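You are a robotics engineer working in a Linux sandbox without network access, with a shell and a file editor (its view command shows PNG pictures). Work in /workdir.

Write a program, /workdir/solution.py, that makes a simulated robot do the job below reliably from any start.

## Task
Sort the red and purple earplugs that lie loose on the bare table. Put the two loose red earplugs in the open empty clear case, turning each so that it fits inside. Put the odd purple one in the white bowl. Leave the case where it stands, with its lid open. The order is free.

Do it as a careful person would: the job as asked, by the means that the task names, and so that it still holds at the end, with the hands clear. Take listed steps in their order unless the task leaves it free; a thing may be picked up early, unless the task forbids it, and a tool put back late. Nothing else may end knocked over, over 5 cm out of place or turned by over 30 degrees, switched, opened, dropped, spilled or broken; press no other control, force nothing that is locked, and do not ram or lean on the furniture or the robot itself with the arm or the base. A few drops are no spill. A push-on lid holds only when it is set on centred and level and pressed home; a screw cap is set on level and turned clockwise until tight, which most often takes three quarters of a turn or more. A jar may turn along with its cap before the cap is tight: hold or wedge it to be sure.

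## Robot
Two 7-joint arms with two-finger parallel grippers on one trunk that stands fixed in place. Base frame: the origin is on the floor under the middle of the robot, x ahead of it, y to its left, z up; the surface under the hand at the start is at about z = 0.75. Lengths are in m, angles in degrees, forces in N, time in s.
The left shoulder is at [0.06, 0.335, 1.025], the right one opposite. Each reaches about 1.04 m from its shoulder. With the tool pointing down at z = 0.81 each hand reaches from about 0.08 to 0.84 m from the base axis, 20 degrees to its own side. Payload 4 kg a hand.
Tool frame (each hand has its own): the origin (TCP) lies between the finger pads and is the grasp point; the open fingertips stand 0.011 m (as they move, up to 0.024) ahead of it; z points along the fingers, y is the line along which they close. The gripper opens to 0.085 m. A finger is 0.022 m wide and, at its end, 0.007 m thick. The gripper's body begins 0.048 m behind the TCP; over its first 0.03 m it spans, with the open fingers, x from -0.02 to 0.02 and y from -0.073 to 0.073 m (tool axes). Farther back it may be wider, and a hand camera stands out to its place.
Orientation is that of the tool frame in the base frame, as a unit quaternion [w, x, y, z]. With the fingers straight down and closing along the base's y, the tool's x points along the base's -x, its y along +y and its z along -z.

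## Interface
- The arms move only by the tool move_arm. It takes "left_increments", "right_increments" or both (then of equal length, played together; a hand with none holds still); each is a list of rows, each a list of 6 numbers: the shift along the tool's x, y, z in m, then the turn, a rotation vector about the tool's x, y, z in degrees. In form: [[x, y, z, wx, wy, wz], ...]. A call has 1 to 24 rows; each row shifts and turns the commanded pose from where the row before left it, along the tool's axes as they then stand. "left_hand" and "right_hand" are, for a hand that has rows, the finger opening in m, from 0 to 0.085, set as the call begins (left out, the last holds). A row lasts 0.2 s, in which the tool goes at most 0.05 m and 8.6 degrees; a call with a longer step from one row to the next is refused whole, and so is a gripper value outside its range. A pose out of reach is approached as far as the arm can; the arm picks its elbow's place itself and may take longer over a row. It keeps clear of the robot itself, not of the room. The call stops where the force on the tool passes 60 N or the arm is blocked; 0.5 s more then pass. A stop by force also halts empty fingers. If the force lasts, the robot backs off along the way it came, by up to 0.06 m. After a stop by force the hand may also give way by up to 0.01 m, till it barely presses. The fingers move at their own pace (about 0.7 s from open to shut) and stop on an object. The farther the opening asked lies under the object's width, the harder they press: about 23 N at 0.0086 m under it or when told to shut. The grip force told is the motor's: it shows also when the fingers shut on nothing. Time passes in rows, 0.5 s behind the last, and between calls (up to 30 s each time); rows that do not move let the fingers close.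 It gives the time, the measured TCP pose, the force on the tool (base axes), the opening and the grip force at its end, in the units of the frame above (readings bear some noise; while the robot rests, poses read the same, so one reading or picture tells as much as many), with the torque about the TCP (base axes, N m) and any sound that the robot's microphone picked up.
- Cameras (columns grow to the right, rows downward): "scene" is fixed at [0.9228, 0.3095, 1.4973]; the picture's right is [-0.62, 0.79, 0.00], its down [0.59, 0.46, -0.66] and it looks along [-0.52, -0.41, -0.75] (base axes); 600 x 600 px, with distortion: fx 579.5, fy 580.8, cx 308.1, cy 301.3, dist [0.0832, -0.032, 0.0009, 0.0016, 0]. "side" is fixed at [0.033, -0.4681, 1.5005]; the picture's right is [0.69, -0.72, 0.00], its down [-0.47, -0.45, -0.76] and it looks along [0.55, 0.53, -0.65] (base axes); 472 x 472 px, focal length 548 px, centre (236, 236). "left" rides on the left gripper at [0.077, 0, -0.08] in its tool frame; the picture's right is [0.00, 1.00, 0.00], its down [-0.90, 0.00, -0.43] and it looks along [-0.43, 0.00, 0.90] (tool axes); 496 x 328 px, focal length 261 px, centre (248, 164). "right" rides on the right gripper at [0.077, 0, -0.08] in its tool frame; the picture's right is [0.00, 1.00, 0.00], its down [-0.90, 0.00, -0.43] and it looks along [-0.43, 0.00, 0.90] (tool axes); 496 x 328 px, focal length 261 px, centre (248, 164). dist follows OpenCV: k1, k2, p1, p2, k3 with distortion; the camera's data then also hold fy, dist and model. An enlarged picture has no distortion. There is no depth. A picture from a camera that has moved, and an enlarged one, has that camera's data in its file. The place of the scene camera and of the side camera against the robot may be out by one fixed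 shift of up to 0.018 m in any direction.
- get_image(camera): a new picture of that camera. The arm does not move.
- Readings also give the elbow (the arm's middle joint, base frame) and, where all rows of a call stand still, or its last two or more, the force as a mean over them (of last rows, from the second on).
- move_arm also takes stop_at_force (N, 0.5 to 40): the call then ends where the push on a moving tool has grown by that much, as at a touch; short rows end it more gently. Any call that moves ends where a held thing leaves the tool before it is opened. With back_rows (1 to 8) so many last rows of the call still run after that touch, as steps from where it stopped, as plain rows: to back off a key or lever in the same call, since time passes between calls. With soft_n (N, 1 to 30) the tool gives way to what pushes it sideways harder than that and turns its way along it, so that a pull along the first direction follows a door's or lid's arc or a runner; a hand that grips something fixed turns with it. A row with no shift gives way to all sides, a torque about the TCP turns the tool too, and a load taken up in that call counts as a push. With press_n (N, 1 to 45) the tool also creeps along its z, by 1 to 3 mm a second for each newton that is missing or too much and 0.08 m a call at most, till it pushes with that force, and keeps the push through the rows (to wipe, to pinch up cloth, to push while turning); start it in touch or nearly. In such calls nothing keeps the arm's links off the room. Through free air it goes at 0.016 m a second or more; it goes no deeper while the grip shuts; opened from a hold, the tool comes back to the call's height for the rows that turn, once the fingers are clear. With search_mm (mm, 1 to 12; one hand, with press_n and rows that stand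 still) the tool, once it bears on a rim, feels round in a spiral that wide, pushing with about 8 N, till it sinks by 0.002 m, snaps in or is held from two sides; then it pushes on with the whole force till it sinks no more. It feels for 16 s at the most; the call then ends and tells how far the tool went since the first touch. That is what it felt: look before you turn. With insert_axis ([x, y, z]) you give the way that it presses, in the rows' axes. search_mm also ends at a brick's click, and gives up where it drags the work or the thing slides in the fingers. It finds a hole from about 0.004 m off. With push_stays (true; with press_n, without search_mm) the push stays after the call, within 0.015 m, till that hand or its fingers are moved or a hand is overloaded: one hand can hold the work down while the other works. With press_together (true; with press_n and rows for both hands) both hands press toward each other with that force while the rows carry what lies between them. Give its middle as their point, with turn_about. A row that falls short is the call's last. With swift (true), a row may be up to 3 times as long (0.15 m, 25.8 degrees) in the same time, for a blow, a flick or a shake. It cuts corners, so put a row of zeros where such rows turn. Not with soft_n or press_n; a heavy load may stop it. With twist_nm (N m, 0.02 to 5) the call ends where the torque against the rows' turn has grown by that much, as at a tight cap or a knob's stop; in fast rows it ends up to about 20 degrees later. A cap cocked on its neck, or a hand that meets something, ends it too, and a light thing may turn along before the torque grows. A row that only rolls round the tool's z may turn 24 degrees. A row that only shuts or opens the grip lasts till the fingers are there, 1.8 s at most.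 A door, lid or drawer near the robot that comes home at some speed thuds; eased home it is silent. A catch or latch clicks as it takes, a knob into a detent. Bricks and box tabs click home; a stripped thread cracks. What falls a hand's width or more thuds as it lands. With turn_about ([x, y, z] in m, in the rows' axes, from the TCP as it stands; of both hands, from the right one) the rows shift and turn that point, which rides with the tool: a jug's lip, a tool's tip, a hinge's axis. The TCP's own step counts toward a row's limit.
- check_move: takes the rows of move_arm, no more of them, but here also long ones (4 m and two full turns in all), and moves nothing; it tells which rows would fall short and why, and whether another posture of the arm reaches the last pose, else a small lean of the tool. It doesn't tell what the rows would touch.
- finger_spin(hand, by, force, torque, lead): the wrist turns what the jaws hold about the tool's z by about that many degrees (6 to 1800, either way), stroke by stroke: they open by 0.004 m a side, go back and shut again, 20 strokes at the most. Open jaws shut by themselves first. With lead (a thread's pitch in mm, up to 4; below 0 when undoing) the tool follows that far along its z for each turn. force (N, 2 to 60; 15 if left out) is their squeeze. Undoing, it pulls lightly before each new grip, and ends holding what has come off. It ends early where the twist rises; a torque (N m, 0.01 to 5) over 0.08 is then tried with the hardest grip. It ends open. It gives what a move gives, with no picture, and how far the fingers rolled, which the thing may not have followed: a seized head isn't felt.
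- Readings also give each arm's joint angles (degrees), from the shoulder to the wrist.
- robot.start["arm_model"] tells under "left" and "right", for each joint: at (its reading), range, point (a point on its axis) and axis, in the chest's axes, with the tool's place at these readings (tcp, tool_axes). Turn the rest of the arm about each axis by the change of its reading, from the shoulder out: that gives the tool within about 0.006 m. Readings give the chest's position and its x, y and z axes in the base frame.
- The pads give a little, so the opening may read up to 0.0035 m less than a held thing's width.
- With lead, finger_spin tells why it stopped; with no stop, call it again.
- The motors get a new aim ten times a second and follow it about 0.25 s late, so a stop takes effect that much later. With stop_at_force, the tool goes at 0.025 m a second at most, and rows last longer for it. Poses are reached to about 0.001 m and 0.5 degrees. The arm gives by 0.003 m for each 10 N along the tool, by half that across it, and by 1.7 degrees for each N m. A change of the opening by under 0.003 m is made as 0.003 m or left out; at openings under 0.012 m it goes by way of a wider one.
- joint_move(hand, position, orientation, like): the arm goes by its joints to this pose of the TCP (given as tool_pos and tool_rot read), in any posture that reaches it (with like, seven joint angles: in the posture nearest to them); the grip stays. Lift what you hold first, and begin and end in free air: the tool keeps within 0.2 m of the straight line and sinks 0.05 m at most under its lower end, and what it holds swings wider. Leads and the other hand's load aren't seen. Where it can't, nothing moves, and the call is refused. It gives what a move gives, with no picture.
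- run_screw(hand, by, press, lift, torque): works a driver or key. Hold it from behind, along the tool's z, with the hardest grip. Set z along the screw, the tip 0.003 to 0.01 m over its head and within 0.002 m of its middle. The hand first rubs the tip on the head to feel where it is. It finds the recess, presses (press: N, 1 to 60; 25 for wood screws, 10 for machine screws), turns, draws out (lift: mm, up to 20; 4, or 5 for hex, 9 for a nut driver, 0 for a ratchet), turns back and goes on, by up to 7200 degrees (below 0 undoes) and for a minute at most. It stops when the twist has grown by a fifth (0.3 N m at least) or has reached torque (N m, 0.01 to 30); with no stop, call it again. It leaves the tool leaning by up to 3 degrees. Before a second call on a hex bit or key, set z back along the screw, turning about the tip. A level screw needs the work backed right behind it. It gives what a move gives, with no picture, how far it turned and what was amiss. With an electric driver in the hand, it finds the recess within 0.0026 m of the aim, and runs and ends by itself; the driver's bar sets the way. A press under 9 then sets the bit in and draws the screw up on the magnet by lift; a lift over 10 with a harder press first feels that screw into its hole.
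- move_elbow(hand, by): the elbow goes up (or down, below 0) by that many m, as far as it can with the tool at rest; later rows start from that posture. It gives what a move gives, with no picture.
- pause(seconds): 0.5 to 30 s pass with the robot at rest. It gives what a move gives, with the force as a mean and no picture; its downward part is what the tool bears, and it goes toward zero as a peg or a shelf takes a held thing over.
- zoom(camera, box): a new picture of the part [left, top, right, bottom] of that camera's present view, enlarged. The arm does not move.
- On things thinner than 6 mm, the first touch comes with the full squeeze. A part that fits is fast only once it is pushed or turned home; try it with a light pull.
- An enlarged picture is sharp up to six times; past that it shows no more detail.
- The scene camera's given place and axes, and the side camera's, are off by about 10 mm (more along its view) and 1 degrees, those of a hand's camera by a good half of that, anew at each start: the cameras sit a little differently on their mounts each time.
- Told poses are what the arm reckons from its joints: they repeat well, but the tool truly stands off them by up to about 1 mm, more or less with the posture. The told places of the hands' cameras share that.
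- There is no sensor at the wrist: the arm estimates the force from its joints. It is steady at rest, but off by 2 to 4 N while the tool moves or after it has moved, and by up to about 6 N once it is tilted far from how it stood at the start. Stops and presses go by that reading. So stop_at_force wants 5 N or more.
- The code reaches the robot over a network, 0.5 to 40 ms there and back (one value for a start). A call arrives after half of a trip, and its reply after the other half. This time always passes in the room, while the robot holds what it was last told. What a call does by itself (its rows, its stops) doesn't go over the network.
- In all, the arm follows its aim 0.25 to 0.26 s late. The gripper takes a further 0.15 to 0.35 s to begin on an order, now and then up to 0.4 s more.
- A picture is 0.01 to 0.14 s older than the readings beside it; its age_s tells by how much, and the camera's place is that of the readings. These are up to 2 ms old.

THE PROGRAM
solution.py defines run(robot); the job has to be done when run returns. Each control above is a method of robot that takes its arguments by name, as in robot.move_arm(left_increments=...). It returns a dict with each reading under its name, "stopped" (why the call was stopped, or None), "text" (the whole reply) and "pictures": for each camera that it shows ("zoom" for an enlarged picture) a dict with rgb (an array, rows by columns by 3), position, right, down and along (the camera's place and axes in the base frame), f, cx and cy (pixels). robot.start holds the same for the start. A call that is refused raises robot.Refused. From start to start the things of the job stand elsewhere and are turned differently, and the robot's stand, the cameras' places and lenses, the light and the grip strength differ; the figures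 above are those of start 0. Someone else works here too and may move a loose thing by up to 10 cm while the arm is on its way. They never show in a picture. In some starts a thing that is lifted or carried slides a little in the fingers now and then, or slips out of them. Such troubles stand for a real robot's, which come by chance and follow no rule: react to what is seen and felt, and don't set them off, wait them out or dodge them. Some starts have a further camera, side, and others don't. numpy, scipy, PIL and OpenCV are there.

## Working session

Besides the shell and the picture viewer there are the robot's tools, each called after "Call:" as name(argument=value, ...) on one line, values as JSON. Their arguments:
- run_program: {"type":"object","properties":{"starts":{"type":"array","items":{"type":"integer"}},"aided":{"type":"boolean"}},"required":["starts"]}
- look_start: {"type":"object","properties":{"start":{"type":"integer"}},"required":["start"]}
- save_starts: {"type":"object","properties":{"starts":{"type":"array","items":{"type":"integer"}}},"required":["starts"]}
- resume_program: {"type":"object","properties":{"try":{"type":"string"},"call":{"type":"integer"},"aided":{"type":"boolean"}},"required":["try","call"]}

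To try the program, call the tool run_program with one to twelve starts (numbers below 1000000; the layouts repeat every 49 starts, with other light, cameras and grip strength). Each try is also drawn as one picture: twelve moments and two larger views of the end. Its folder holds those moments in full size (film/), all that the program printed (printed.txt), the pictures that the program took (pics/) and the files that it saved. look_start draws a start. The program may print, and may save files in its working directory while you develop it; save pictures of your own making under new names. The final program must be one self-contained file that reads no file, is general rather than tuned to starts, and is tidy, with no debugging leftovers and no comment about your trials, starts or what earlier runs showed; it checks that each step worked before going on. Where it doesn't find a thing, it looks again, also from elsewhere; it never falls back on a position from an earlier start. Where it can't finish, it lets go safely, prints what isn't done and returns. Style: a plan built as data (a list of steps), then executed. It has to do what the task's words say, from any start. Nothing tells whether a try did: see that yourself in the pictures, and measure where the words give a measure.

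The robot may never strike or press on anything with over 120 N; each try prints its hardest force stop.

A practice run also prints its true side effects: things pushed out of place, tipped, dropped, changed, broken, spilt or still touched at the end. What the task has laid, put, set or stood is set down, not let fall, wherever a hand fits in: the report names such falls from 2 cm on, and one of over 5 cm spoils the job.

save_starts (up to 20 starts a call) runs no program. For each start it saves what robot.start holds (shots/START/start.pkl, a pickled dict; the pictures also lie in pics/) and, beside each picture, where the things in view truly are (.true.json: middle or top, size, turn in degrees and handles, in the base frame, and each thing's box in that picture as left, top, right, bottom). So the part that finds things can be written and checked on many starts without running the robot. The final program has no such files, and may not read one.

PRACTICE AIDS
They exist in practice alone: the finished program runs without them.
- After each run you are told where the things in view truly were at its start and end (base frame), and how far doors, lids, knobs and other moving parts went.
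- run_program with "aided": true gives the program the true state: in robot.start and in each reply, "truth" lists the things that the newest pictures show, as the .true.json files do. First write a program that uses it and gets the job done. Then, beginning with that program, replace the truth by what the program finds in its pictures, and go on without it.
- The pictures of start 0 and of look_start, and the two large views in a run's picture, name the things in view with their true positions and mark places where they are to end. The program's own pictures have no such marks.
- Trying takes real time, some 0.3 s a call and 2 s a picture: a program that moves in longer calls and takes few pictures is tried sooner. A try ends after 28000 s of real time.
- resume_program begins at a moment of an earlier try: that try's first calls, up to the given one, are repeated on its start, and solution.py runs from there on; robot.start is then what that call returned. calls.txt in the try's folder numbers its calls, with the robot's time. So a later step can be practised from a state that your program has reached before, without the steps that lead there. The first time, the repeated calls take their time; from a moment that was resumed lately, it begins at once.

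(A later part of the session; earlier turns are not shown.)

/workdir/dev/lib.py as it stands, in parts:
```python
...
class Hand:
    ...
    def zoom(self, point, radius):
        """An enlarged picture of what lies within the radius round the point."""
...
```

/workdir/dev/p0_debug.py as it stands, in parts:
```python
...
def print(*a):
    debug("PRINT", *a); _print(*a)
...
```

View /workdir/runs/019_start32/film.png

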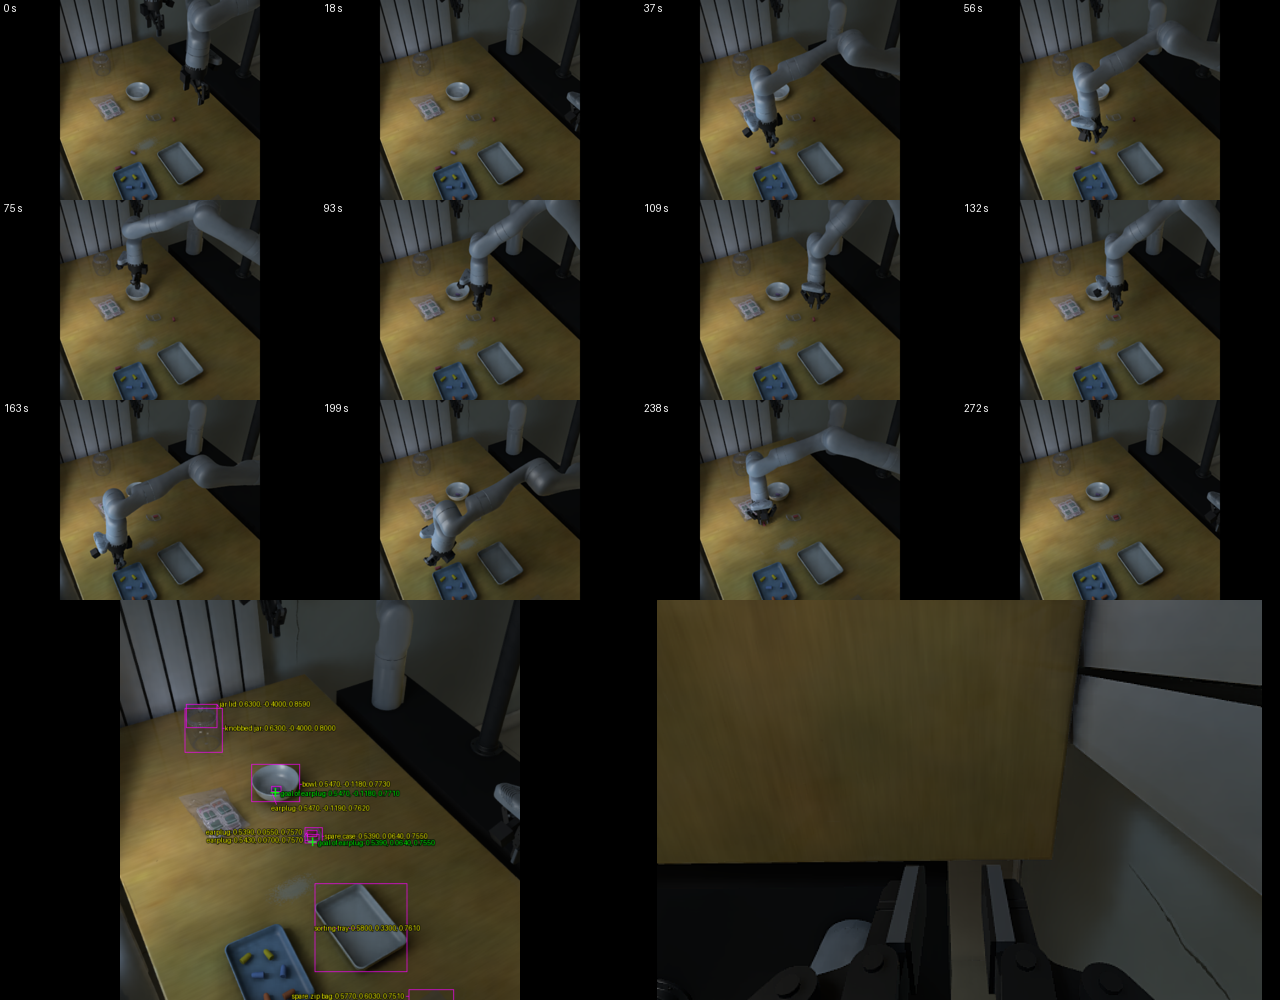

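```bash
cd /workdir; ls runs/019_start32 runs/019_start32/pics | head -70; cut -c1-170 runs/019_start32/calls.txt | sed -n 85,135p
```

```text
runs/019_start32:
calls.txt
film
film.png
pics
printed.txt
solution.py

runs/019_start32/pics:
000_left.json
000_left.png
000_right.json
000_right.png
000_scene.json
000_scene.png
000_side.json
000_side.png
007_scene.json
007_scene.png
008_side.json
008_side.png
011_left.json
011_left.png
013_zoom.json
013_zoom.png
015_zoom.json
015_zoom.png
018_zoom.json
018_zoom.png
020_zoom.json
020_zoom.png
023_zoom.json
023_zoom.png
025_zoom.json
025_zoom.png
028_zoom.json
028_zoom.png
030_left.json
030_left.png
034_left.json
034_left.png
036_zoom.json
036_zoom.png
039_zoom.json
039_zoom.png
043_zoom.json
043_zoom.png
051_left.json
051_left.png
058_left.json
058_left.png
061_left.json
061_left.png
063_left.json
063_left.png
066_zoom.json
066_zoom.png
068_zoom.json
068_zoom.png
072_left.json
072_left.png
074_zoom.json
074_zoom.png
077_zoom.json
077_zoom.png
080_zoom.json
080_zoom.png
088_zoom.json
088_zoom.png
096_zoom.json
85 150.0 s move_arm
86 150.0 s zoom
87 154.0 s move_arm
88 154.0 s zoom
89 155.6 s move_arm
90 158.4 s move_arm
91 158.4 s zoom
92 161.6 s move_arm
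93 163.1 s move_arm
94 166.2 s move_arm
95 166.2 s zoom
96 170.2 s move_arm
97 170.2 s zoom
98 175.9 s move_arm
99 175.9 s get_image
100 180.5 s move_arm
101 181.7 s move_arm
102 181.7 s get_image
103 183.4 s move_arm
104 183.5 s zoom
105 187.4 s move_arm
106 187.5 s zoom
107 193.4 s move_arm
108 198.9 s move_arm
109 200.1 s move_arm
110 200.1 s zoom
111 203.5 s move_arm
112 205.2 s move_arm
113 207.5 s move_arm
114 209.3 s move_arm
115 213.1 s move_arm
116 216.1 s move_arm
117 217.8 s move_arm
118 218.9 s move_arm
119 220.9 s move_arm
120 222.6 s move_arm
121 222.7 s get_image
122 224.4 s move_arm
123 225.6 s move_arm
124 225.6 s get_image
125 227.4 s move_arm
126 227.4 s zoom
127 231.4 s move_arm
128 231.4 s zoom
129 232.8 s move_arm
130 234.3 s move_arm
131 234.3 s zoom
132 237.6 s move_arm
133 239.1 s move_arm
134 240.4 s move_arm
135 242.2 s move_arm
```

```bash
cd /workdir/runs/019_start32 && ls pics/*.png | sed -n 32,70p | xargs -n1 basename | tr '\n' ' '; python3 - <<'E'
from PIL import Image
import glob,os
fs=[f for f in sorted(glob.glob('pics/*.png')) if 100<=int(os.path.basename(f)[:3])<=135]
print(fs)
W=Image.new('RGB',(496*3,328*((len(fs)+2)//3)))
for i,f in enumerate(fs):
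    im=Image.open(f).convert('RGB').resize((496,328)).point(lambda v:min(255,int(v*1.6)))
    W.paste(im,(496*(i%3),328*(i//3)))
W.save('/workdir/dev/m.png')
E
head -5 calls.txt; cat printed.txt
```

```text
098_zoom.png 101_left.png 104_left.png 106_zoom.png 109_zoom.png 112_zoom.png 117_zoom.png 119_zoom.png 122_left.png 125_left.png 127_zoom.png 130_zoom.png 135_zoom.png 147_left.png 151_left.png 153_zoom.png 155_zoom.png 158_zoom.png 165_zoom.png 173_zoom.png 175_zoom.png 178_left.png ['pics/101_left.png', 'pics/104_left.png', 'pics/106_zoom.png', 'pics/109_zoom.png', 'pics/112_zoom.png', 'pics/117_zoom.png', 'pics/119_zoom.png', 'pics/122_left.png', 'pics/125_left.png', 'pics/127_zoom.png', 'pics/130_zoom.png', 'pics/135_zoom.png']
1 7.4 s joint_move
2 9.3 s move_arm
3 15.9 s joint_move
4 17.6 s move_arm
5 17.7 s get_image
the second red earplug in the case: the fingers met something beside the red earplug
done: the purple earplug in the white bowl
done: the first red earplug in the case
done: the second red earplug in the case
done: the purple earplug still in the white bowl
```

View /workdir/dev/m.png

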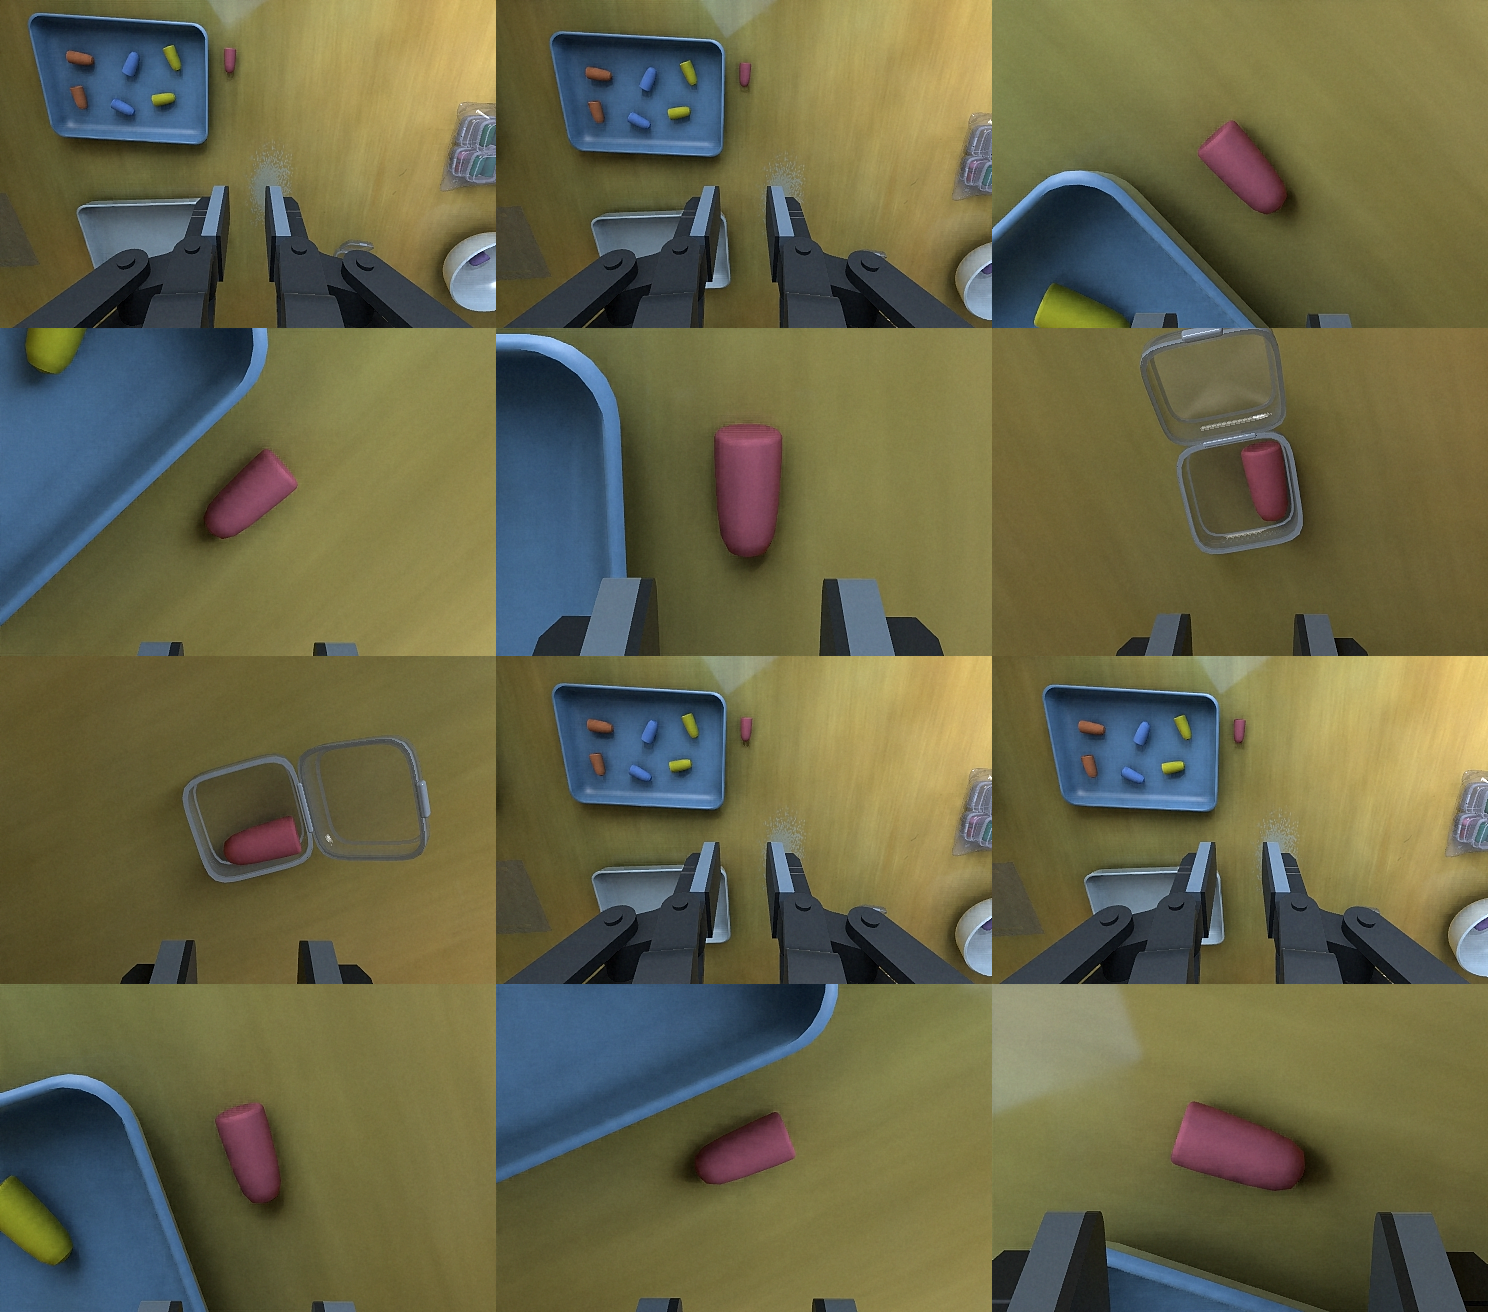

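```bash
cd /workdir/runs/019_start34 && python3 - <<'E'
from PIL import Image, ImageDraw
import glob,os
fs=[f for f in sorted(glob.glob('pics/*zoom.png'))][-15:]
print(fs)
W=Image.new('RGB',(372*4,246*((len(fs)+3)//4)))
for i,f in enumerate(fs):
    im=Image.open(f).convert('RGB').resize((372,246)).point(lambda v:min(255,int(v*1.3)))
    ImageDraw.Draw(im).text((4,4),os.path.basename(f),fill='white')
    W.paste(im,(372*(i%4),246*(i//4)))
W.save('/workdir/dev/m.png')
E
```

```text
['pics/115_zoom.png', 'pics/118_zoom.png', 'pics/125_zoom.png', 'pics/127_zoom.png', 'pics/130_zoom.png', 'pics/132_zoom.png', 'pics/134_zoom.png', 'pics/136_zoom.png', 'pics/138_zoom.png', 'pics/144_zoom.png', 'pics/146_zoom.png', 'pics/150_zoom.png', 'pics/157_zoom.png', 'pics/167_zoom.png', 'pics/169_zoom.png']
```

View /workdir/dev/m.png

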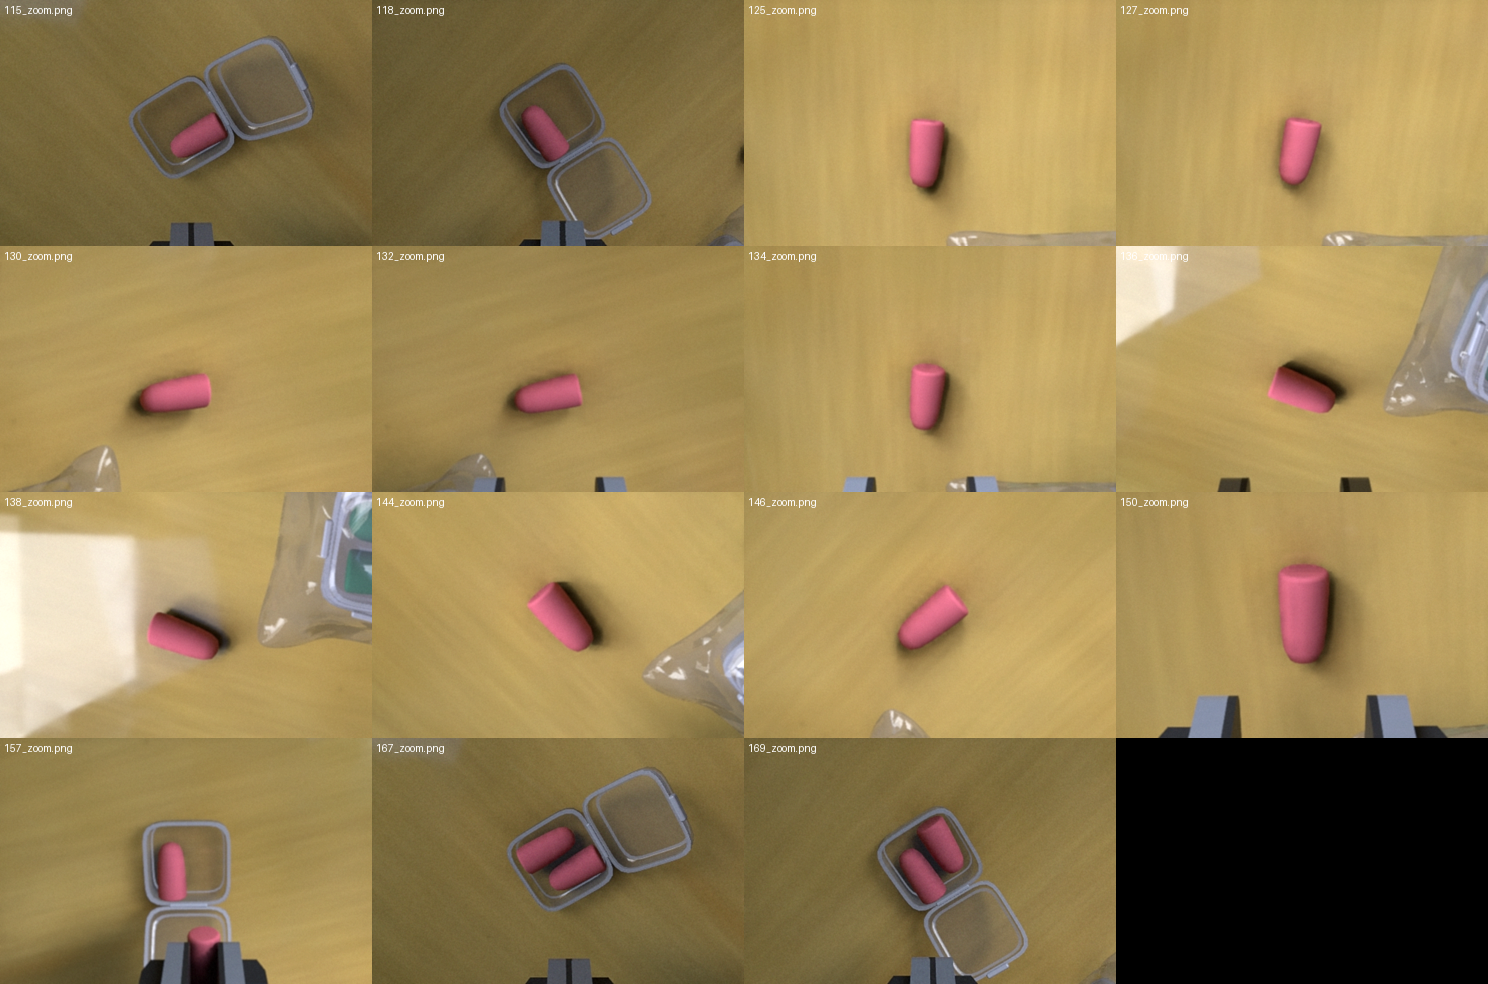

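Call:
run_program(starts=[39,40,41,42,43,44,45,46,47,48])

```text
start 39: the program ran to its end; ended at 211 s after 112 calls; force stops 0; side effects: none; picture: runs/020_start39/film.png
truly, at the start (base frame, m): earplug middle [0.837, 0.067, 0.755], turned -49.0 degrees; spare case middle [0.552, 0.116, 0.755], turned 178.0 degrees; earplug middle [0.728, 0.189, 0.755], turned -169.0 degrees; earplug middle [0.634, 0.185, 0.755], turned -14.0 degrees; bowl middle [0.526, -0.112, 0.773], turned 16.0 degrees; sorting tray middle [0.58, 0.33, 0.761], turned -88.0 degrees; case lid middle [0.551, 0.08, 0.767], turned to 145.3 degrees (shut 0.0, open 170.0); case lid middle [0.695, -0.1, 0.784], turned to -0.0 degrees (shut 0.0, open 170.0); jar lid middle [0.63, -0.4, 0.859], turned 180.0 degrees; earplug middle [0.689, -0.102, 0.775], turned -79.0 degrees; case lid middle [0.694, -0.063, 0.784], turned to -0.0 degrees (shut 0.0, open 170.0); earplug middle [0.694, -0.07, 0.775], turned 3.0 degrees; earplug case middle [0.696, -0.1, 0.773], turned -172.0 degrees; earplug middle [0.702, -0.099, 0.775], turned 101.0 degrees; earplug middle [0.693, -0.056, 0.775], turned -177.0 degrees; earplug case middle [0.694, -0.063, 0.773], turned -90.0 degrees
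truly, at the end (base frame, m): earplug middle [0.545, 0.116, 0.757], turned 87.0 degrees; spare case middle [0.552, 0.116, 0.755], turned 178.0 degrees; earplug middle [0.56, 0.118, 0.757], turned -95.0 degrees; earplug middle [0.522, -0.112, 0.762], turned -43.0 degrees; bowl middle [0.526, -0.112, 0.773], turned 16.0 degrees; jar lid middle [0.63, -0.4, 0.859], turned 180.0 degrees; knobbed jar middle [0.63, -0.4, 0.8], turned 180.0 degrees; sorting tray middle [0.58, 0.33, 0.761], turned -88.0 degrees
truly, parts that move: case lid turns from 0 (shut) to 170 (open) degrees: 145.3 at the start, 145.3 to 145.4 on the way, 145.4 at the end; case lid turns from 0 (shut) to 170 (open) degrees: -0 at the start, -0 to -0 on the way, -0 at the end; case lid turns from 0 (shut) to 170 (open) degrees: -0 at the start, -0 to -0 on the way, -0 at the end; kitchen scale tare button slides from 0 (shut) to 2 (open) mm: -0 at the start, -0 to -0 on the way, -0 at the end; case lid turns from 0 (shut) to 170 (open) degrees: 145.3 at the start, 145.3 to 145.4 on the way, 145.4 at the end; case lid turns from 0 (shut) to 170 (open) degrees: -0 at the start, -0 to -0 on the way, -0 at the end; case lid turns from 0 (shut) to 170 (open) degrees: -0 at the start, -0 to -0 on the way, -0 at the end; case lid turns from 0 (shut) to 170 (open) degrees: -0 at the start, -0 to -0 on the way, -0 at the end
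done: the purple earplug in the white bowl
done: the first red earplug in the case
done: the second red earplug in the case
done: the purple earplug still in the white bowl

start 40: the program ran to its end; ended at 239 s after 131 calls; force stops 0; side effects: none; picture: runs/020_start40/film.png
truly, at the start (base frame, m): earplug middle [0.539, 0.057, 0.755], turned -107.0 degrees; spare case middle [0.827, 0.019, 0.755], turned 120.0 degrees; earplug middle [0.59, 0.128, 0.755], turned 54.0 degrees; earplug middle [0.544, 0.125, 0.755], turned -5.0 degrees; bowl middle [0.579, -0.202, 0.773], turned -156.0 degrees; sorting tray middle [0.63, 0.28, 0.761], turned -88.0 degrees; spare zip bag middle [0.627, 0.553, 0.751]; earplug middle [0.805, 0.291, 0.76]; earplug middle [0.814, 0.245, 0.76]; earplug middle [0.816, 0.336, 0.76]
truly, at the end (base frame, m): earplug middle [0.825, 0.014, 0.757], turned 121.0 degrees; spare case middle [0.827, 0.019, 0.755], turned 120.0 degrees; earplug middle [0.835, 0.026, 0.757], turned -59.0 degrees; earplug middle [0.577, -0.204, 0.762], turned 14.0 degrees; bowl middle [0.579, -0.202, 0.773], turned -156.0 degrees; jar lid middle [0.68, -0.45, 0.859], turned 180.0 degrees; knobbed jar middle [0.68, -0.45, 0.8], turned 180.0 degrees; sorting tray middle [0.63, 0.28, 0.761], turned -88.0 degrees
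truly, parts that move: case lid turns from 0 (shut) to 170 (open) degrees: 145.3 at the start, 145.3 to 145.3 on the way, 145.3 at the end; case lid turns from 0 (shut) to 170 (open) degrees: -0 at the start, -0 to -0 on the way, -0 at the end; case lid turns from 0 (shut) to 170 (open) degrees: -0 at the start, -0 to -0 on the way, -0 at the end; case lid turns from 0 (shut) to 170 (open) degrees: 145.3 at the start, 145.3 to 145.3 on the way, 145.3 at the end; case lid turns from 0 (shut) to 170 (open) degrees: -0 at the start, -0 to -0 on the way, -0 at the end; case lid turns from 0 (shut) to 170 (open) degrees: -0 at the start, -0 to -0 on the way, -0 at the end; case lid turns from 0 (shut) to 170 (open) degrees: -0 at the start, -0 to -0 on the way, -0 at the end; case lid turns from 0 (shut) to 170 (open) degrees: -0 at the start, -0 to -0 on the way, -0 at the end
done: the purple earplug in the white bowl
done: the first red earplug in the case
done: the second red earplug in the case
done: the purple earplug still in the white bowl

start 41: the program ran to its end; ended at 286 s after 150 calls; force stops 0; side effects: none; picture: runs/020_start41/film.png
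truly, at the start (base frame, m): earplug middle [0.73, 0.017, 0.755], turned 4.0 degrees; spare case middle [0.472, 0.012, 0.755], turned 30.0 degrees; earplug middle [0.673, 0.141, 0.755], turned 80.0 degrees; earplug middle [0.592, 0.122, 0.755], turned 173.0 degrees; bowl middle [0.519, -0.351, 0.773], turned -110.0 degrees; sorting tray middle [0.58, 0.23, 0.761], turned -88.0 degrees; case lid middle [0.454, 0.043, 0.767], turned to 145.3 degrees (shut 0.0, open 170.0); earplug middle [0.755, 0.241, 0.76]; earplug middle [0.764, 0.196, 0.76]; case lid middle [0.694, -0.163, 0.784], turned to -0.0 degrees (shut 0.0, open 170.0); case lid middle [0.696, -0.2, 0.784], turned to -0.0 degrees (shut 0.0, open 170.0); earplug middle [0.689, -0.202, 0.775], turned -79.0 degrees; earplug middle [0.766, 0.286, 0.76]; earplug middle [0.694, -0.169, 0.775], turned 3.0 degrees; earplug middle [0.693, -0.156, 0.775], turned -177.0 degrees; earplug case middle [0.694, -0.163, 0.773], turned -90.0 degrees
truly, at the end (base frame, m): earplug middle [0.466, 0.012, 0.757], turned -59.0 degrees; spare case middle [0.472, 0.012, 0.755], turned 30.0 degrees; earplug middle [0.479, 0.017, 0.757], turned -58.0 degrees; earplug middle [0.519, -0.35, 0.762], turned 88.0 degrees; bowl middle [0.519, -0.351, 0.773], turned -110.0 degrees; jar lid middle [0.63, -0.5, 0.859], turned 180.0 degrees; spare zip bag middle [0.577, 0.503, 0.751]; knobbed jar middle [0.63, -0.5, 0.8], turned 180.0 degrees; sorting tray middle [0.581, 0.232, 0.761], turned -88.0 degrees
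truly, parts that move: case lid turns from 0 (shut) to 170 (open) degrees: 145.3 at the start, 145.3 to 145.4 on the way, 145.4 at the end; case lid turns from 0 (shut) to 170 (open) degrees: -0 at the start, -0 to -0 on the way, -0 at the end; case lid turns from 0 (shut) to 170 (open) degrees: -0 at the start, -0 to -0 on the way, -0 at the end; case lid turns from 0 (shut) to 170 (open) degrees: 145.3 at the start, 145.3 to 145.4 on the way, 145.4 at the end; case lid turns from 0 (shut) to 170 (open) degrees: -0 at the start, -0 to -0 on the way, -0 at the end; case lid turns from 0 (shut) to 170 (open) degrees: -0 at the start, -0 to -0 on the way, -0 at the end; case lid turns from 0 (shut) to 170 (open) degrees: -0 at the start, -0 to -0 on the way, -0 at the end; case lid turns from 0 (shut) to 170 (open) degrees: -0 at the start, -0 to -0 on the way, -0 at the end
the purple earplug in the white bowl: the fingers met something beside the purple earplug
done: the purple earplug in the white bowl
done: the first red earplug in the case
done: the second red earplug in the case
done: the purple earplug still in the white bowl

start 42: the program ran to its end; ended at 1131 s after 723 calls; force stops 0; side effects: none; picture: runs/020_start42/film.png
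truly, at the start (base frame, m): earplug middle [0.844, -0.098, 0.755], turned -133.0 degrees; spare case middle [0.756, -0.023, 0.755], turned 124.0 degrees; earplug middle [0.854, 0.153, 0.755], turned 11.0 degrees; earplug middle [0.706, 0.152, 0.755], turned -84.0 degrees; bowl middle [0.484, -0.179, 0.773], turned -108.0 degrees; sorting tray middle [0.58, 0.28, 0.761], turned -88.0 degrees; earplug middle [0.755, 0.291, 0.76]; earplug middle [0.764, 0.245, 0.76]; jar lid middle [0.63, -0.45, 0.859], turned 180.0 degrees; earplug middle [0.766, 0.336, 0.76]; sorting tray middle [0.78, 0.28, 0.761], turned -93.0 degrees; earplug middle [0.799, 0.274, 0.76]; earplug middle [0.806, 0.231, 0.76]; case lid middle [0.695, -0.15, 0.784], turned to -0.0 degrees (shut 0.0, open 170.0); earplug middle [0.689, -0.152, 0.775], turned -79.0 degrees; earplug middle [0.804, 0.326, 0.76]
truly, at the end (base frame, m): earplug middle [0.753, -0.018, 0.757], turned -147.0 degrees; spare case middle [0.756, -0.023, 0.755], turned 124.0 degrees; earplug middle [0.758, -0.032, 0.757], turned 34.0 degrees; earplug middle [0.448, 0.189, 0.755], turned -1.0 degrees; bowl middle [0.484, -0.179, 0.773], turned -108.0 degrees; jar lid middle [0.63, -0.45, 0.859], turned 180.0 degrees; spare zip bag middle [0.577, 0.553, 0.751]; knobbed jar middle [0.63, -0.45, 0.8], turned 180.0 degrees; sorting tray middle [0.58, 0.28, 0.761], turned -88.0 degrees
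truly, parts that move: case lid turns from 0 (shut) to 170 (open) degrees: -0 at the start, -0 to 145.3 on the way, 145.3 at the end; case lid turns from 0 (shut) to 170 (open) degrees: -0 at the start, -0 to -0 on the way, -0 at the end; case lid turns from 0 (shut) to 170 (open) degrees: -0 at the start, -0 to -0 on the way, -0 at the end; case lid turns from 0 (shut) to 170 (open) degrees: -0 at the start, -0 to -0 on the way, -0 at the end; case lid turns from 0 (shut) to 170 (open) degrees: 145.3 at the start, 145.3 to 145.3 on the way, 145.3 at the end; case lid turns from 0 (shut) to 170 (open) degrees: -0 at the start, -0 to -0 on the way, -0 at the end; case lid turns from 0 (shut) to 170 (open) degrees: -0 at the start, -0 to -0 on the way, -0 at the end; case lid turns from 0 (shut) to 170 (open) degrees: -0 at the start, -0 to -0 on the way, -0 at the end
the purple earplug in the white bowl: the bowl has moved
the purple earplug in the white bowl: the bowl has moved
the purple earplug in the white bowl: the bowl has moved
the purple earplug in the white bowl: the bowl has moved
the purple earplug in the white bowl: the bowl has moved
the purple earplug in the white bowl: the bowl has moved
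the purple earplug in the white bowl: the bowl has moved
the purple earplug in the white bowl: the bowl has moved
the purple earplug in the white bowl: the left hand was stopped: stopped in row 4 (left hand): the held thing left the tool; the commanded pose is now the measured one
the purple earplug in the white bowl: the bowl has moved
the purple earplug in the white bowl: the bowl has moved
the purple earplug in the white bowl: the purple earplug has left the fingers
the purple earplug still in the white bowl: the bowl has moved
the purple earplug still in the white bowl: the bowl has moved
the purple earplug still in the white bowl: the bowl has moved
the purple earplug still in the white bowl: the bowl has moved
the purple earplug still in the white bowl: the bowl has moved
the purple earplug still in the white bowl: the bowl has moved
the purple earplug still in the white bowl: the bowl has moved
the purple earplug still in the white bowl: the left hand was stopped: stopped in row 3 (left hand): the held thing left the tool; the commanded pose is now the measured one
the purple earplug still in the white bowl: the bowl has moved
the purple earplug still in the white bowl: the bowl has moved
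the purple earplug still in the white bowl: the bowl has moved
the purple earplug still in the white bowl: the left hand was stopped: stopped in row 3 (left hand): the held thing left the tool; the commanded pose is now the measured one
NOT DONE: the purple earplug in the white bowl
done: the first red earplug in the case
done: the second red earplug in the case
NOT DONE: the purple earplug still in the white bowl

start 43: the program ran to its end; ended at 277 s after 155 calls; force stops 0; side effects: none; picture: runs/020_start43/film.png
truly, at the start (base frame, m): earplug middle [0.666, 0.025, 0.755], turned 66.0 degrees; spare case middle [0.62, -0.046, 0.755], turned 158.0 degrees; earplug middle [0.76, 0.196, 0.755], turned 141.0 degrees; earplug middle [0.535, 0.178, 0.755], turned -9.0 degrees; bowl middle [0.608, -0.171, 0.773], turned -74.0 degrees; sorting tray middle [0.63, 0.33, 0.761], turned -88.0 degrees; case lid middle [0.606, -0.079, 0.767], turned to 145.3 degrees (shut 0.0, open 170.0); jar lid middle [0.68, -0.4, 0.859], turned 180.0 degrees; earplug middle [0.814, 0.295, 0.76]; earplug middle [0.805, 0.341, 0.76]; case lid middle [0.745, -0.1, 0.784], turned to -0.0 degrees (shut 0.0, open 170.0); earplug middle [0.739, -0.102, 0.775], turned -79.0 degrees
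truly, at the end (base frame, m): earplug middle [0.613, -0.045, 0.757], turned 68.0 degrees; spare case middle [0.62, -0.046, 0.755], turned 158.0 degrees; earplug middle [0.628, -0.047, 0.757], turned -111.0 degrees; earplug middle [0.606, -0.17, 0.762], turned 16.0 degrees; bowl middle [0.608, -0.171, 0.773], turned -74.0 degrees; jar lid middle [0.68, -0.4, 0.859], turned 180.0 degrees; spare zip bag middle [0.627, 0.603, 0.751]; knobbed jar middle [0.68, -0.4, 0.8], turned 180.0 degrees; sorting tray middle [0.63, 0.33, 0.761], turned -88.0 degrees
truly, parts that move: case lid turns from 0 (shut) to 170 (open) degrees: 145.3 at the start, 145.3 to 145.3 on the way, 145.3 at the end; case lid turns from 0 (shut) to 170 (open) degrees: -0 at the start, -0 to -0 on the way, -0 at the end; case lid turns from 0 (shut) to 170 (open) degrees: -0 at the start, -0 to -0 on the way, -0 at the end; case lid turns from 0 (shut) to 170 (open) degrees: -0 at the start, -0 to -0 on the way, -0 at the end; case lid turns from 0 (shut) to 170 (open) degrees: 145.3 at the start, -0 to 145.3 on the way, 145.3 at the end; case lid turns from 0 (shut) to 170 (open) degrees: -0 at the start, -0 to -0 on the way, -0 at the end; case lid turns from 0 (shut) to 170 (open) degrees: -0 at the start, -0 to -0 on the way, -0 at the end; case lid turns from 0 (shut) to 170 (open) degrees: -0 at the start, -0 to -0 on the way, -0 at the end
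the purple earplug in the white bowl: the purple earplug has left the fingers
done: the purple earplug in the white bowl
done: the first red earplug in the case
done: the second red earplug in the case
done: the purple earplug still in the white bowl

start 44: the program ran to its end; ended at 214 s after 110 calls; force stops 0; side effects: none; picture: runs/020_start44/film.png
truly, at the start (base frame, m): earplug middle [0.857, -0.057, 0.755], turned 118.0 degrees; spare case middle [0.51, -0.011, 0.755], turned 51.0 degrees; earplug middle [0.701, 0.102, 0.755], turned 89.0 degrees; earplug middle [0.763, 0.069, 0.755], turned -158.0 degrees; bowl middle [0.484, -0.326, 0.773], turned 117.0 degrees; case lid middle [0.695, -0.2, 0.784], turned to -0.0 degrees (shut 0.0, open 170.0); earplug middle [0.689, -0.202, 0.775], turned -79.0 degrees; case lid middle [0.694, -0.163, 0.784], turned to -0.0 degrees (shut 0.0, open 170.0); earplug case middle [0.695, -0.2, 0.773], turned -172.0 degrees; earplug middle [0.694, -0.17, 0.775], turned 3.0 degrees; earplug middle [0.702, -0.199, 0.775], turned 101.0 degrees; earplug middle [0.693, -0.156, 0.775], turned -177.0 degrees; case lid middle [0.697, -0.237, 0.766], turned to -0.0 degrees (shut 0.0, open 170.0); case lid middle [0.695, -0.196, 0.766], turned to -0.0 degrees (shut 0.0, open 170.0); earplug case middle [0.694, -0.163, 0.773], turned -90.0 degrees; earplug middle [0.691, -0.239, 0.758], turned -80.0 degrees
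truly, at the end (base frame, m): earplug middle [0.504, -0.018, 0.757], turned 142.0 degrees; spare case middle [0.51, -0.011, 0.755], turned 51.0 degrees; earplug middle [0.513, -0.005, 0.757], turned -39.0 degrees; earplug middle [0.483, -0.326, 0.762], turned 123.0 degrees; bowl middle [0.484, -0.326, 0.773], turned 117.0 degrees; jar lid middle [0.63, -0.5, 0.859], turned 180.0 degrees; spare zip bag middle [0.577, 0.503, 0.751]; knobbed jar middle [0.63, -0.5, 0.8], turned 180.0 degrees; sorting tray middle [0.58, 0.23, 0.761], turned -88.0 degrees
truly, parts that move: case lid turns from 0 (shut) to 170 (open) degrees: -0 at the start, -0 to -0 on the way, -0 at the end; case lid turns from 0 (shut) to 170 (open) degrees: -0 at the start, -0 to -0 on the way, -0 at the end; case lid turns from 0 (shut) to 170 (open) degrees: -0 at the start, -0 to -0 on the way, -0 at the end; case lid turns from 0 (shut) to 170 (open) degrees: -0 at the start, -0 to -0 on the way, -0 at the end; kitchen scale tare button slides from 0 (shut) to 2 (open) mm: -0 at the start, -0 to -0 on the way, -0 at the end; case lid turns from 0 (shut) to 170 (open) degrees: -0 at the start, -0 to 145.4 on the way, 145.4 at the end; case lid turns from 0 (shut) to 170 (open) degrees: -0 at the start, -0 to -0 on the way, -0 at the end; case lid turns from 0 (shut) to 170 (open) degrees: -0 at the start, -0 to -0 on the way, -0 at the end
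done: the purple earplug in the white bowl
done: the first red earplug in the case
done: the second red earplug in the case
done: the purple earplug still in the white bowl

start 45: the program ran to its end; ended at 202 s after 111 calls; force stops 0; side effects: none; picture: runs/020_start45/film.png
truly, at the start (base frame, m): earplug middle [0.626, 0.069, 0.755], turned 19.0 degrees; spare case middle [0.699, 0.033, 0.755], turned -144.0 degrees; earplug middle [0.672, 0.206, 0.755], turned -77.0 degrees; earplug middle [0.494, 0.188, 0.755], turned -93.0 degrees; bowl middle [0.494, -0.047, 0.773], turned -29.0 degrees; sorting tray middle [0.58, 0.28, 0.761], turned -88.0 degrees; spare zip bag middle [0.577, 0.553, 0.751]; case lid middle [0.694, -0.113, 0.784], turned to -0.0 degrees (shut 0.0, open 170.0); case lid middle [0.695, -0.15, 0.784], turned to -0.0 degrees (shut 0.0, open 170.0); earplug middle [0.689, -0.152, 0.775], turned -79.0 degrees; earplug middle [0.694, -0.12, 0.775], turned 3.0 degrees; earplug middle [0.693, -0.106, 0.775], turned -177.0 degrees; earplug middle [0.755, 0.291, 0.76]; earplug case middle [0.694, -0.113, 0.773], turned -90.0 degrees; kitchen scale tare button middle [0.729, 0.495, 0.769], slid to -0.0 (shut 0.0, open 0.002); earplug middle [0.766, 0.336, 0.76]
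truly, at the end (base frame, m): earplug middle [0.704, 0.038, 0.757], turned -55.0 degrees; spare case middle [0.699, 0.033, 0.755], turned -144.0 degrees; earplug middle [0.692, 0.03, 0.757], turned -56.0 degrees; earplug middle [0.494, -0.046, 0.762], turned -42.0 degrees; bowl middle [0.494, -0.047, 0.773], turned -29.0 degrees; jar lid middle [0.63, -0.45, 0.859], turned 180.0 degrees; spare zip bag middle [0.577, 0.553, 0.751]; knobbed jar middle [0.63, -0.45, 0.8], turned 180.0 degrees; sorting tray middle [0.58, 0.28, 0.761], turned -88.0 degrees
truly, parts that move: case lid turns from 0 (shut) to 170 (open) degrees: -0 at the start, -0 to -0 on the way, -0 at the end; case lid turns from 0 (shut) to 170 (open) degrees: -0 at the start, -0 to -0 on the way, -0 at the end; kitchen scale tare button slides from 0 (shut) to 2 (open) mm: -0 at the start, -0 to -0 on the way, -0 at the end; case lid turns from 0 (shut) to 170 (open) degrees: -0 at the start, -0 to -0 on the way, -0 at the end; case lid turns from 0 (shut) to 170 (open) degrees: 145.3 at the start, 145.3 to 145.3 on the way, 145.3 at the end; case lid turns from 0 (shut) to 170 (open) degrees: 145.3 at the start, 145.3 to 145.3 on the way, 145.3 at the end; case lid turns from 0 (shut) to 170 (open) degrees: -0 at the start, -0 to -0 on the way, -0 at the end; case lid turns from 0 (shut) to 170 (open) degrees: -0 at the start, -0 to -0 on the way, -0 at the end
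done: the purple earplug in the white bowl
done: the first red earplug in the case
done: the second red earplug in the case
done: the purple earplug still in the white bowl

start 46: the program ran to its end; ended at 213 s after 111 calls; force stops 0; side effects: none; picture: runs/020_start46/film.png
truly, at the start (base frame, m): earplug middle [0.712, 0.016, 0.755], turned 56.0 degrees; spare case middle [0.548, -0.046, 0.755], turned -10.0 degrees; earplug middle [0.633, 0.093, 0.755], turned -141.0 degrees; earplug middle [0.68, 0.309, 0.755], turned 109.0 degrees; bowl middle [0.535, -0.29, 0.773], turned -74.0 degrees; case lid middle [0.696, -0.2, 0.784], turned to -0.0 degrees (shut 0.0, open 170.0); case lid middle [0.694, -0.163, 0.784], turned to -0.0 degrees (shut 0.0, open 170.0); earplug middle [0.689, -0.202, 0.775], turned -79.0 degrees; earplug middle [0.694, -0.169, 0.775], turned 3.0 degrees; earplug middle [0.693, -0.156, 0.775], turned -177.0 degrees; earplug case middle [0.696, -0.2, 0.773], turned -172.0 degrees; earplug case middle [0.694, -0.163, 0.773], turned -90.0 degrees; earplug middle [0.702, -0.198, 0.775], turned 101.0 degrees; case lid middle [0.554, -0.011, 0.767], turned to 145.3 degrees (shut 0.0, open 170.0); case lid middle [0.694, -0.159, 0.766], turned to -0.0 degrees (shut 0.0, open 170.0); earplug middle [0.686, -0.161, 0.758], turned -81.0 degrees
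truly, at the end (base frame, m): earplug middle [0.54, -0.046, 0.757], turned 79.0 degrees; spare case middle [0.548, -0.046, 0.755], turned -10.0 degrees; earplug middle [0.555, -0.045, 0.757], turned -99.0 degrees; earplug middle [0.534, -0.292, 0.762], turned 127.0 degrees; bowl middle [0.535, -0.29, 0.773], turned -74.0 degrees; jar lid middle [0.63, -0.5, 0.859], turned 180.0 degrees; spare zip bag middle [0.577, 0.503, 0.751]; knobbed jar middle [0.63, -0.5, 0.8], turned 180.0 degrees; sorting tray middle [0.58, 0.23, 0.761], turned -88.0 degrees; kitchen scale tare button middle [0.729, 0.445, 0.769], slid to -0.0 (shut 0.0, open 0.002)
truly, parts that move: case lid turns from 0 (shut) to 170 (open) degrees: -0 at the start, -0 to -0 on the way, -0 at the end; case lid turns from 0 (shut) to 170 (open) degrees: -0 at the start, -0 to -0 on the way, -0 at the end; case lid turns from 0 (shut) to 170 (open) degrees: 145.3 at the start, 145.3 to 145.4 on the way, 145.4 at the end; case lid turns from 0 (shut) to 170 (open) degrees: -0 at the start, -0 to -0 on the way, -0 at the end; kitchen scale tare button slides from 0 (shut) to 2 (open) mm: -0 at the start, -0 to -0 on the way, -0 at the end; case lid turns from 0 (shut) to 170 (open) degrees: -0 at the start, -0 to -0 on the way, -0 at the end; case lid turns from 0 (shut) to 170 (open) degrees: 145.3 at the start, 145.3 to 145.4 on the way, 145.4 at the end; case lid turns from 0 (shut) to 170 (open) degrees: -0 at the start, -0 to -0 on the way, -0 at the end
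done: the purple earplug in the white bowl
done: the first red earplug in the case
done: the second red earplug in the case
done: the purple earplug still in the white bowl

start 47: the program ran to its end; ended at 202 s after 110 calls; force stops 0; side effects: none; picture: runs/020_start47/film.png
truly, at the start (base frame, m): earplug middle [0.624, -0.005, 0.755], turned -58.0 degrees; spare case middle [0.78, 0.089, 0.755], turned -80.0 degrees; earplug middle [0.66, 0.111, 0.755], turned 68.0 degrees; earplug middle [0.584, 0.163, 0.755], turned 80.0 degrees; bowl middle [0.559, -0.129, 0.773], turned -139.0 degrees; sorting tray middle [0.63, 0.28, 0.761], turned -88.0 degrees; case lid middle [0.746, -0.15, 0.784], turned to -0.0 degrees (shut 0.0, open 170.0); earplug middle [0.739, -0.152, 0.775], turned -79.0 degrees; case lid middle [0.744, -0.113, 0.784], turned to -0.0 degrees (shut 0.0, open 170.0); earplug case middle [0.746, -0.15, 0.773], turned -172.0 degrees; earplug middle [0.744, -0.119, 0.775], turned 3.0 degrees; earplug middle [0.752, -0.148, 0.775], turned 101.0 degrees; case lid middle [0.747, -0.187, 0.766], turned to -0.0 degrees (shut 0.0, open 170.0); earplug middle [0.743, -0.106, 0.775], turned -177.0 degrees; case lid middle [0.745, -0.146, 0.766], turned to -0.0 degrees (shut 0.0, open 170.0); earplug case middle [0.744, -0.113, 0.773], turned -90.0 degrees
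truly, at the end (base frame, m): earplug middle [0.777, 0.097, 0.757], turned 8.0 degrees; spare case middle [0.78, 0.09, 0.755], turned -81.0 degrees; earplug middle [0.78, 0.082, 0.757], turned 8.0 degrees; earplug middle [0.56, -0.128, 0.762], turned -44.0 degrees; bowl middle [0.559, -0.129, 0.773], turned -139.0 degrees; spare zip bag middle [0.627, 0.553, 0.751]; sorting tray middle [0.63, 0.28, 0.761], turned -88.0 degrees
truly, parts that move: case lid turns from 0 (shut) to 170 (open) degrees: -0 at the start, -0 to -0 on the way, -0 at the end; case lid turns from 0 (shut) to 170 (open) degrees: -0 at the start, -0 to -0 on the way, -0 at the end; case lid turns from 0 (shut) to 170 (open) degrees: -0 at the start, -0 to -0 on the way, -0 at the end; case lid turns from 0 (shut) to 170 (open) degrees: -0 at the start, -0 to -0 on the way, -0 at the end; case lid turns from 0 (shut) to 170 (open) degrees: 145.3 at the start, 145.3 to 145.3 on the way, 145.3 at the end; case lid turns from 0 (shut) to 170 (open) degrees: -0 at the start, -0 to -0 on the way, -0 at the end; case lid turns from 0 (shut) to 170 (open) degrees: 145.3 at the start, 145.3 to 145.3 on the way, 145.3 at the end; kitchen scale tare button slides from 0 (shut) to 2 (open) mm: -0 at the start, -0 to -0 on the way, -0 at the end
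done: the purple earplug in the white bowl
done: the first red earplug in the case
done: the second red earplug in the case
done: the purple earplug still in the white bowl

start 48: the program ran to its end; ended at 245 s after 132 calls; force stops 0; side effects: none; picture: runs/020_start48/film.png
truly, at the start (base frame, m): earplug middle [0.82, -0.033, 0.755], turned -176.0 degrees; spare case middle [0.66, 0.026, 0.755], turned 26.0 degrees; earplug middle [0.739, 0.171, 0.755], turned 153.0 degrees; earplug middle [0.537, 0.282, 0.755], turned 32.0 degrees; bowl middle [0.531, -0.088, 0.773], turned -62.0 degrees; case lid middle [0.745, -0.15, 0.784], turned to -0.0 degrees (shut 0.0, open 170.0); earplug middle [0.739, -0.152, 0.775], turned -79.0 degrees; jar lid middle [0.68, -0.45, 0.859], turned 180.0 degrees; case lid middle [0.744, -0.113, 0.784], turned to -0.0 degrees (shut 0.0, open 170.0); earplug case middle [0.745, -0.15, 0.773], turned -172.0 degrees; earplug middle [0.744, -0.12, 0.775], turned 3.0 degrees; case lid middle [0.747, -0.187, 0.766], turned to -0.0 degrees (shut 0.0, open 170.0); earplug middle [0.752, -0.149, 0.775], turned 101.0 degrees; earplug middle [0.741, -0.189, 0.758], turned -80.0 degrees; case lid middle [0.745, -0.146, 0.766], turned to -0.0 degrees (shut 0.0, open 170.0); earplug middle [0.743, -0.106, 0.775], turned -177.0 degrees
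truly, at the end (base frame, m): earplug middle [0.652, 0.022, 0.757], turned 118.0 degrees; spare case middle [0.66, 0.026, 0.755], turned 26.0 degrees; earplug middle [0.667, 0.026, 0.757], turned 117.0 degrees; earplug middle [0.527, -0.087, 0.762], turned -41.0 degrees; bowl middle [0.531, -0.088, 0.773], turned -62.0 degrees; jar lid middle [0.68, -0.45, 0.859], turned 180.0 degrees; spare zip bag middle [0.627, 0.553, 0.751]; knobbed jar middle [0.68, -0.45, 0.8], turned 180.0 degrees; sorting tray middle [0.63, 0.28, 0.761], turned -88.0 degrees
truly, parts that move: case lid turns from 0 (shut) to 170 (open) degrees: -0 at the start, -0 to -0 on the way, -0 at the end; case lid turns from 0 (shut) to 170 (open) degrees: -0 at the start, -0 to -0 on the way, -0 at the end; case lid turns from 0 (shut) to 170 (open) degrees: -0 at the start, -0 to -0 on the way, -0 at the end; case lid turns from 0 (shut) to 170 (open) degrees: -0 at the start, -0 to -0 on the way, -0 at the end; case lid turns from 0 (shut) to 170 (open) degrees: 145.3 at the start, 145.3 to 145.3 on the way, 145.3 at the end; kitchen scale tare button slides from 0 (shut) to 2 (open) mm: -0 at the start, -0 to -0 on the way, -0 at the end; case lid turns from 0 (shut) to 170 (open) degrees: 145.3 at the start, 145.3 to 145.3 on the way, 145.3 at the end; case lid turns from 0 (shut) to 170 (open) degrees: -0 at the start, -0 to -0 on the way, -0 at the end
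done: the purple earplug in the white bowl
done: the first red earplug in the case
done: the second red earplug in the case
done: the purple earplug still in the white bowl
```

```bash
cd /workdir; cd runs/020_start42 && python3 - <<'E'
from PIL import Image, ImageDraw
import glob,os
fs=[f for f in sorted(glob.glob('pics/*left.png')+glob.glob('pics/*right.png'))][2:14]
print(fs)
W=Image.new('RGB',(496*3,328*((len(fs)+2)//3)))
for i,f in enumerate(fs):
    im=Image.open(f).convert('RGB')
    ImageDraw.Draw(im).text((4,4),os.path.basename(f),fill='white')
    W.paste(im,(496*(i%3),328*(i//3)))
W.save('/workdir/dev/m.png')
E
```

```text
['pics/011_left.png', 'pics/030_left.png', 'pics/032_left.png', 'pics/040_left.png', 'pics/042_left.png', 'pics/045_left.png', 'pics/048_left.png', 'pics/067_left.png', 'pics/077_left.png', 'pics/079_left.png', 'pics/082_left.png', 'pics/098_left.png']
```

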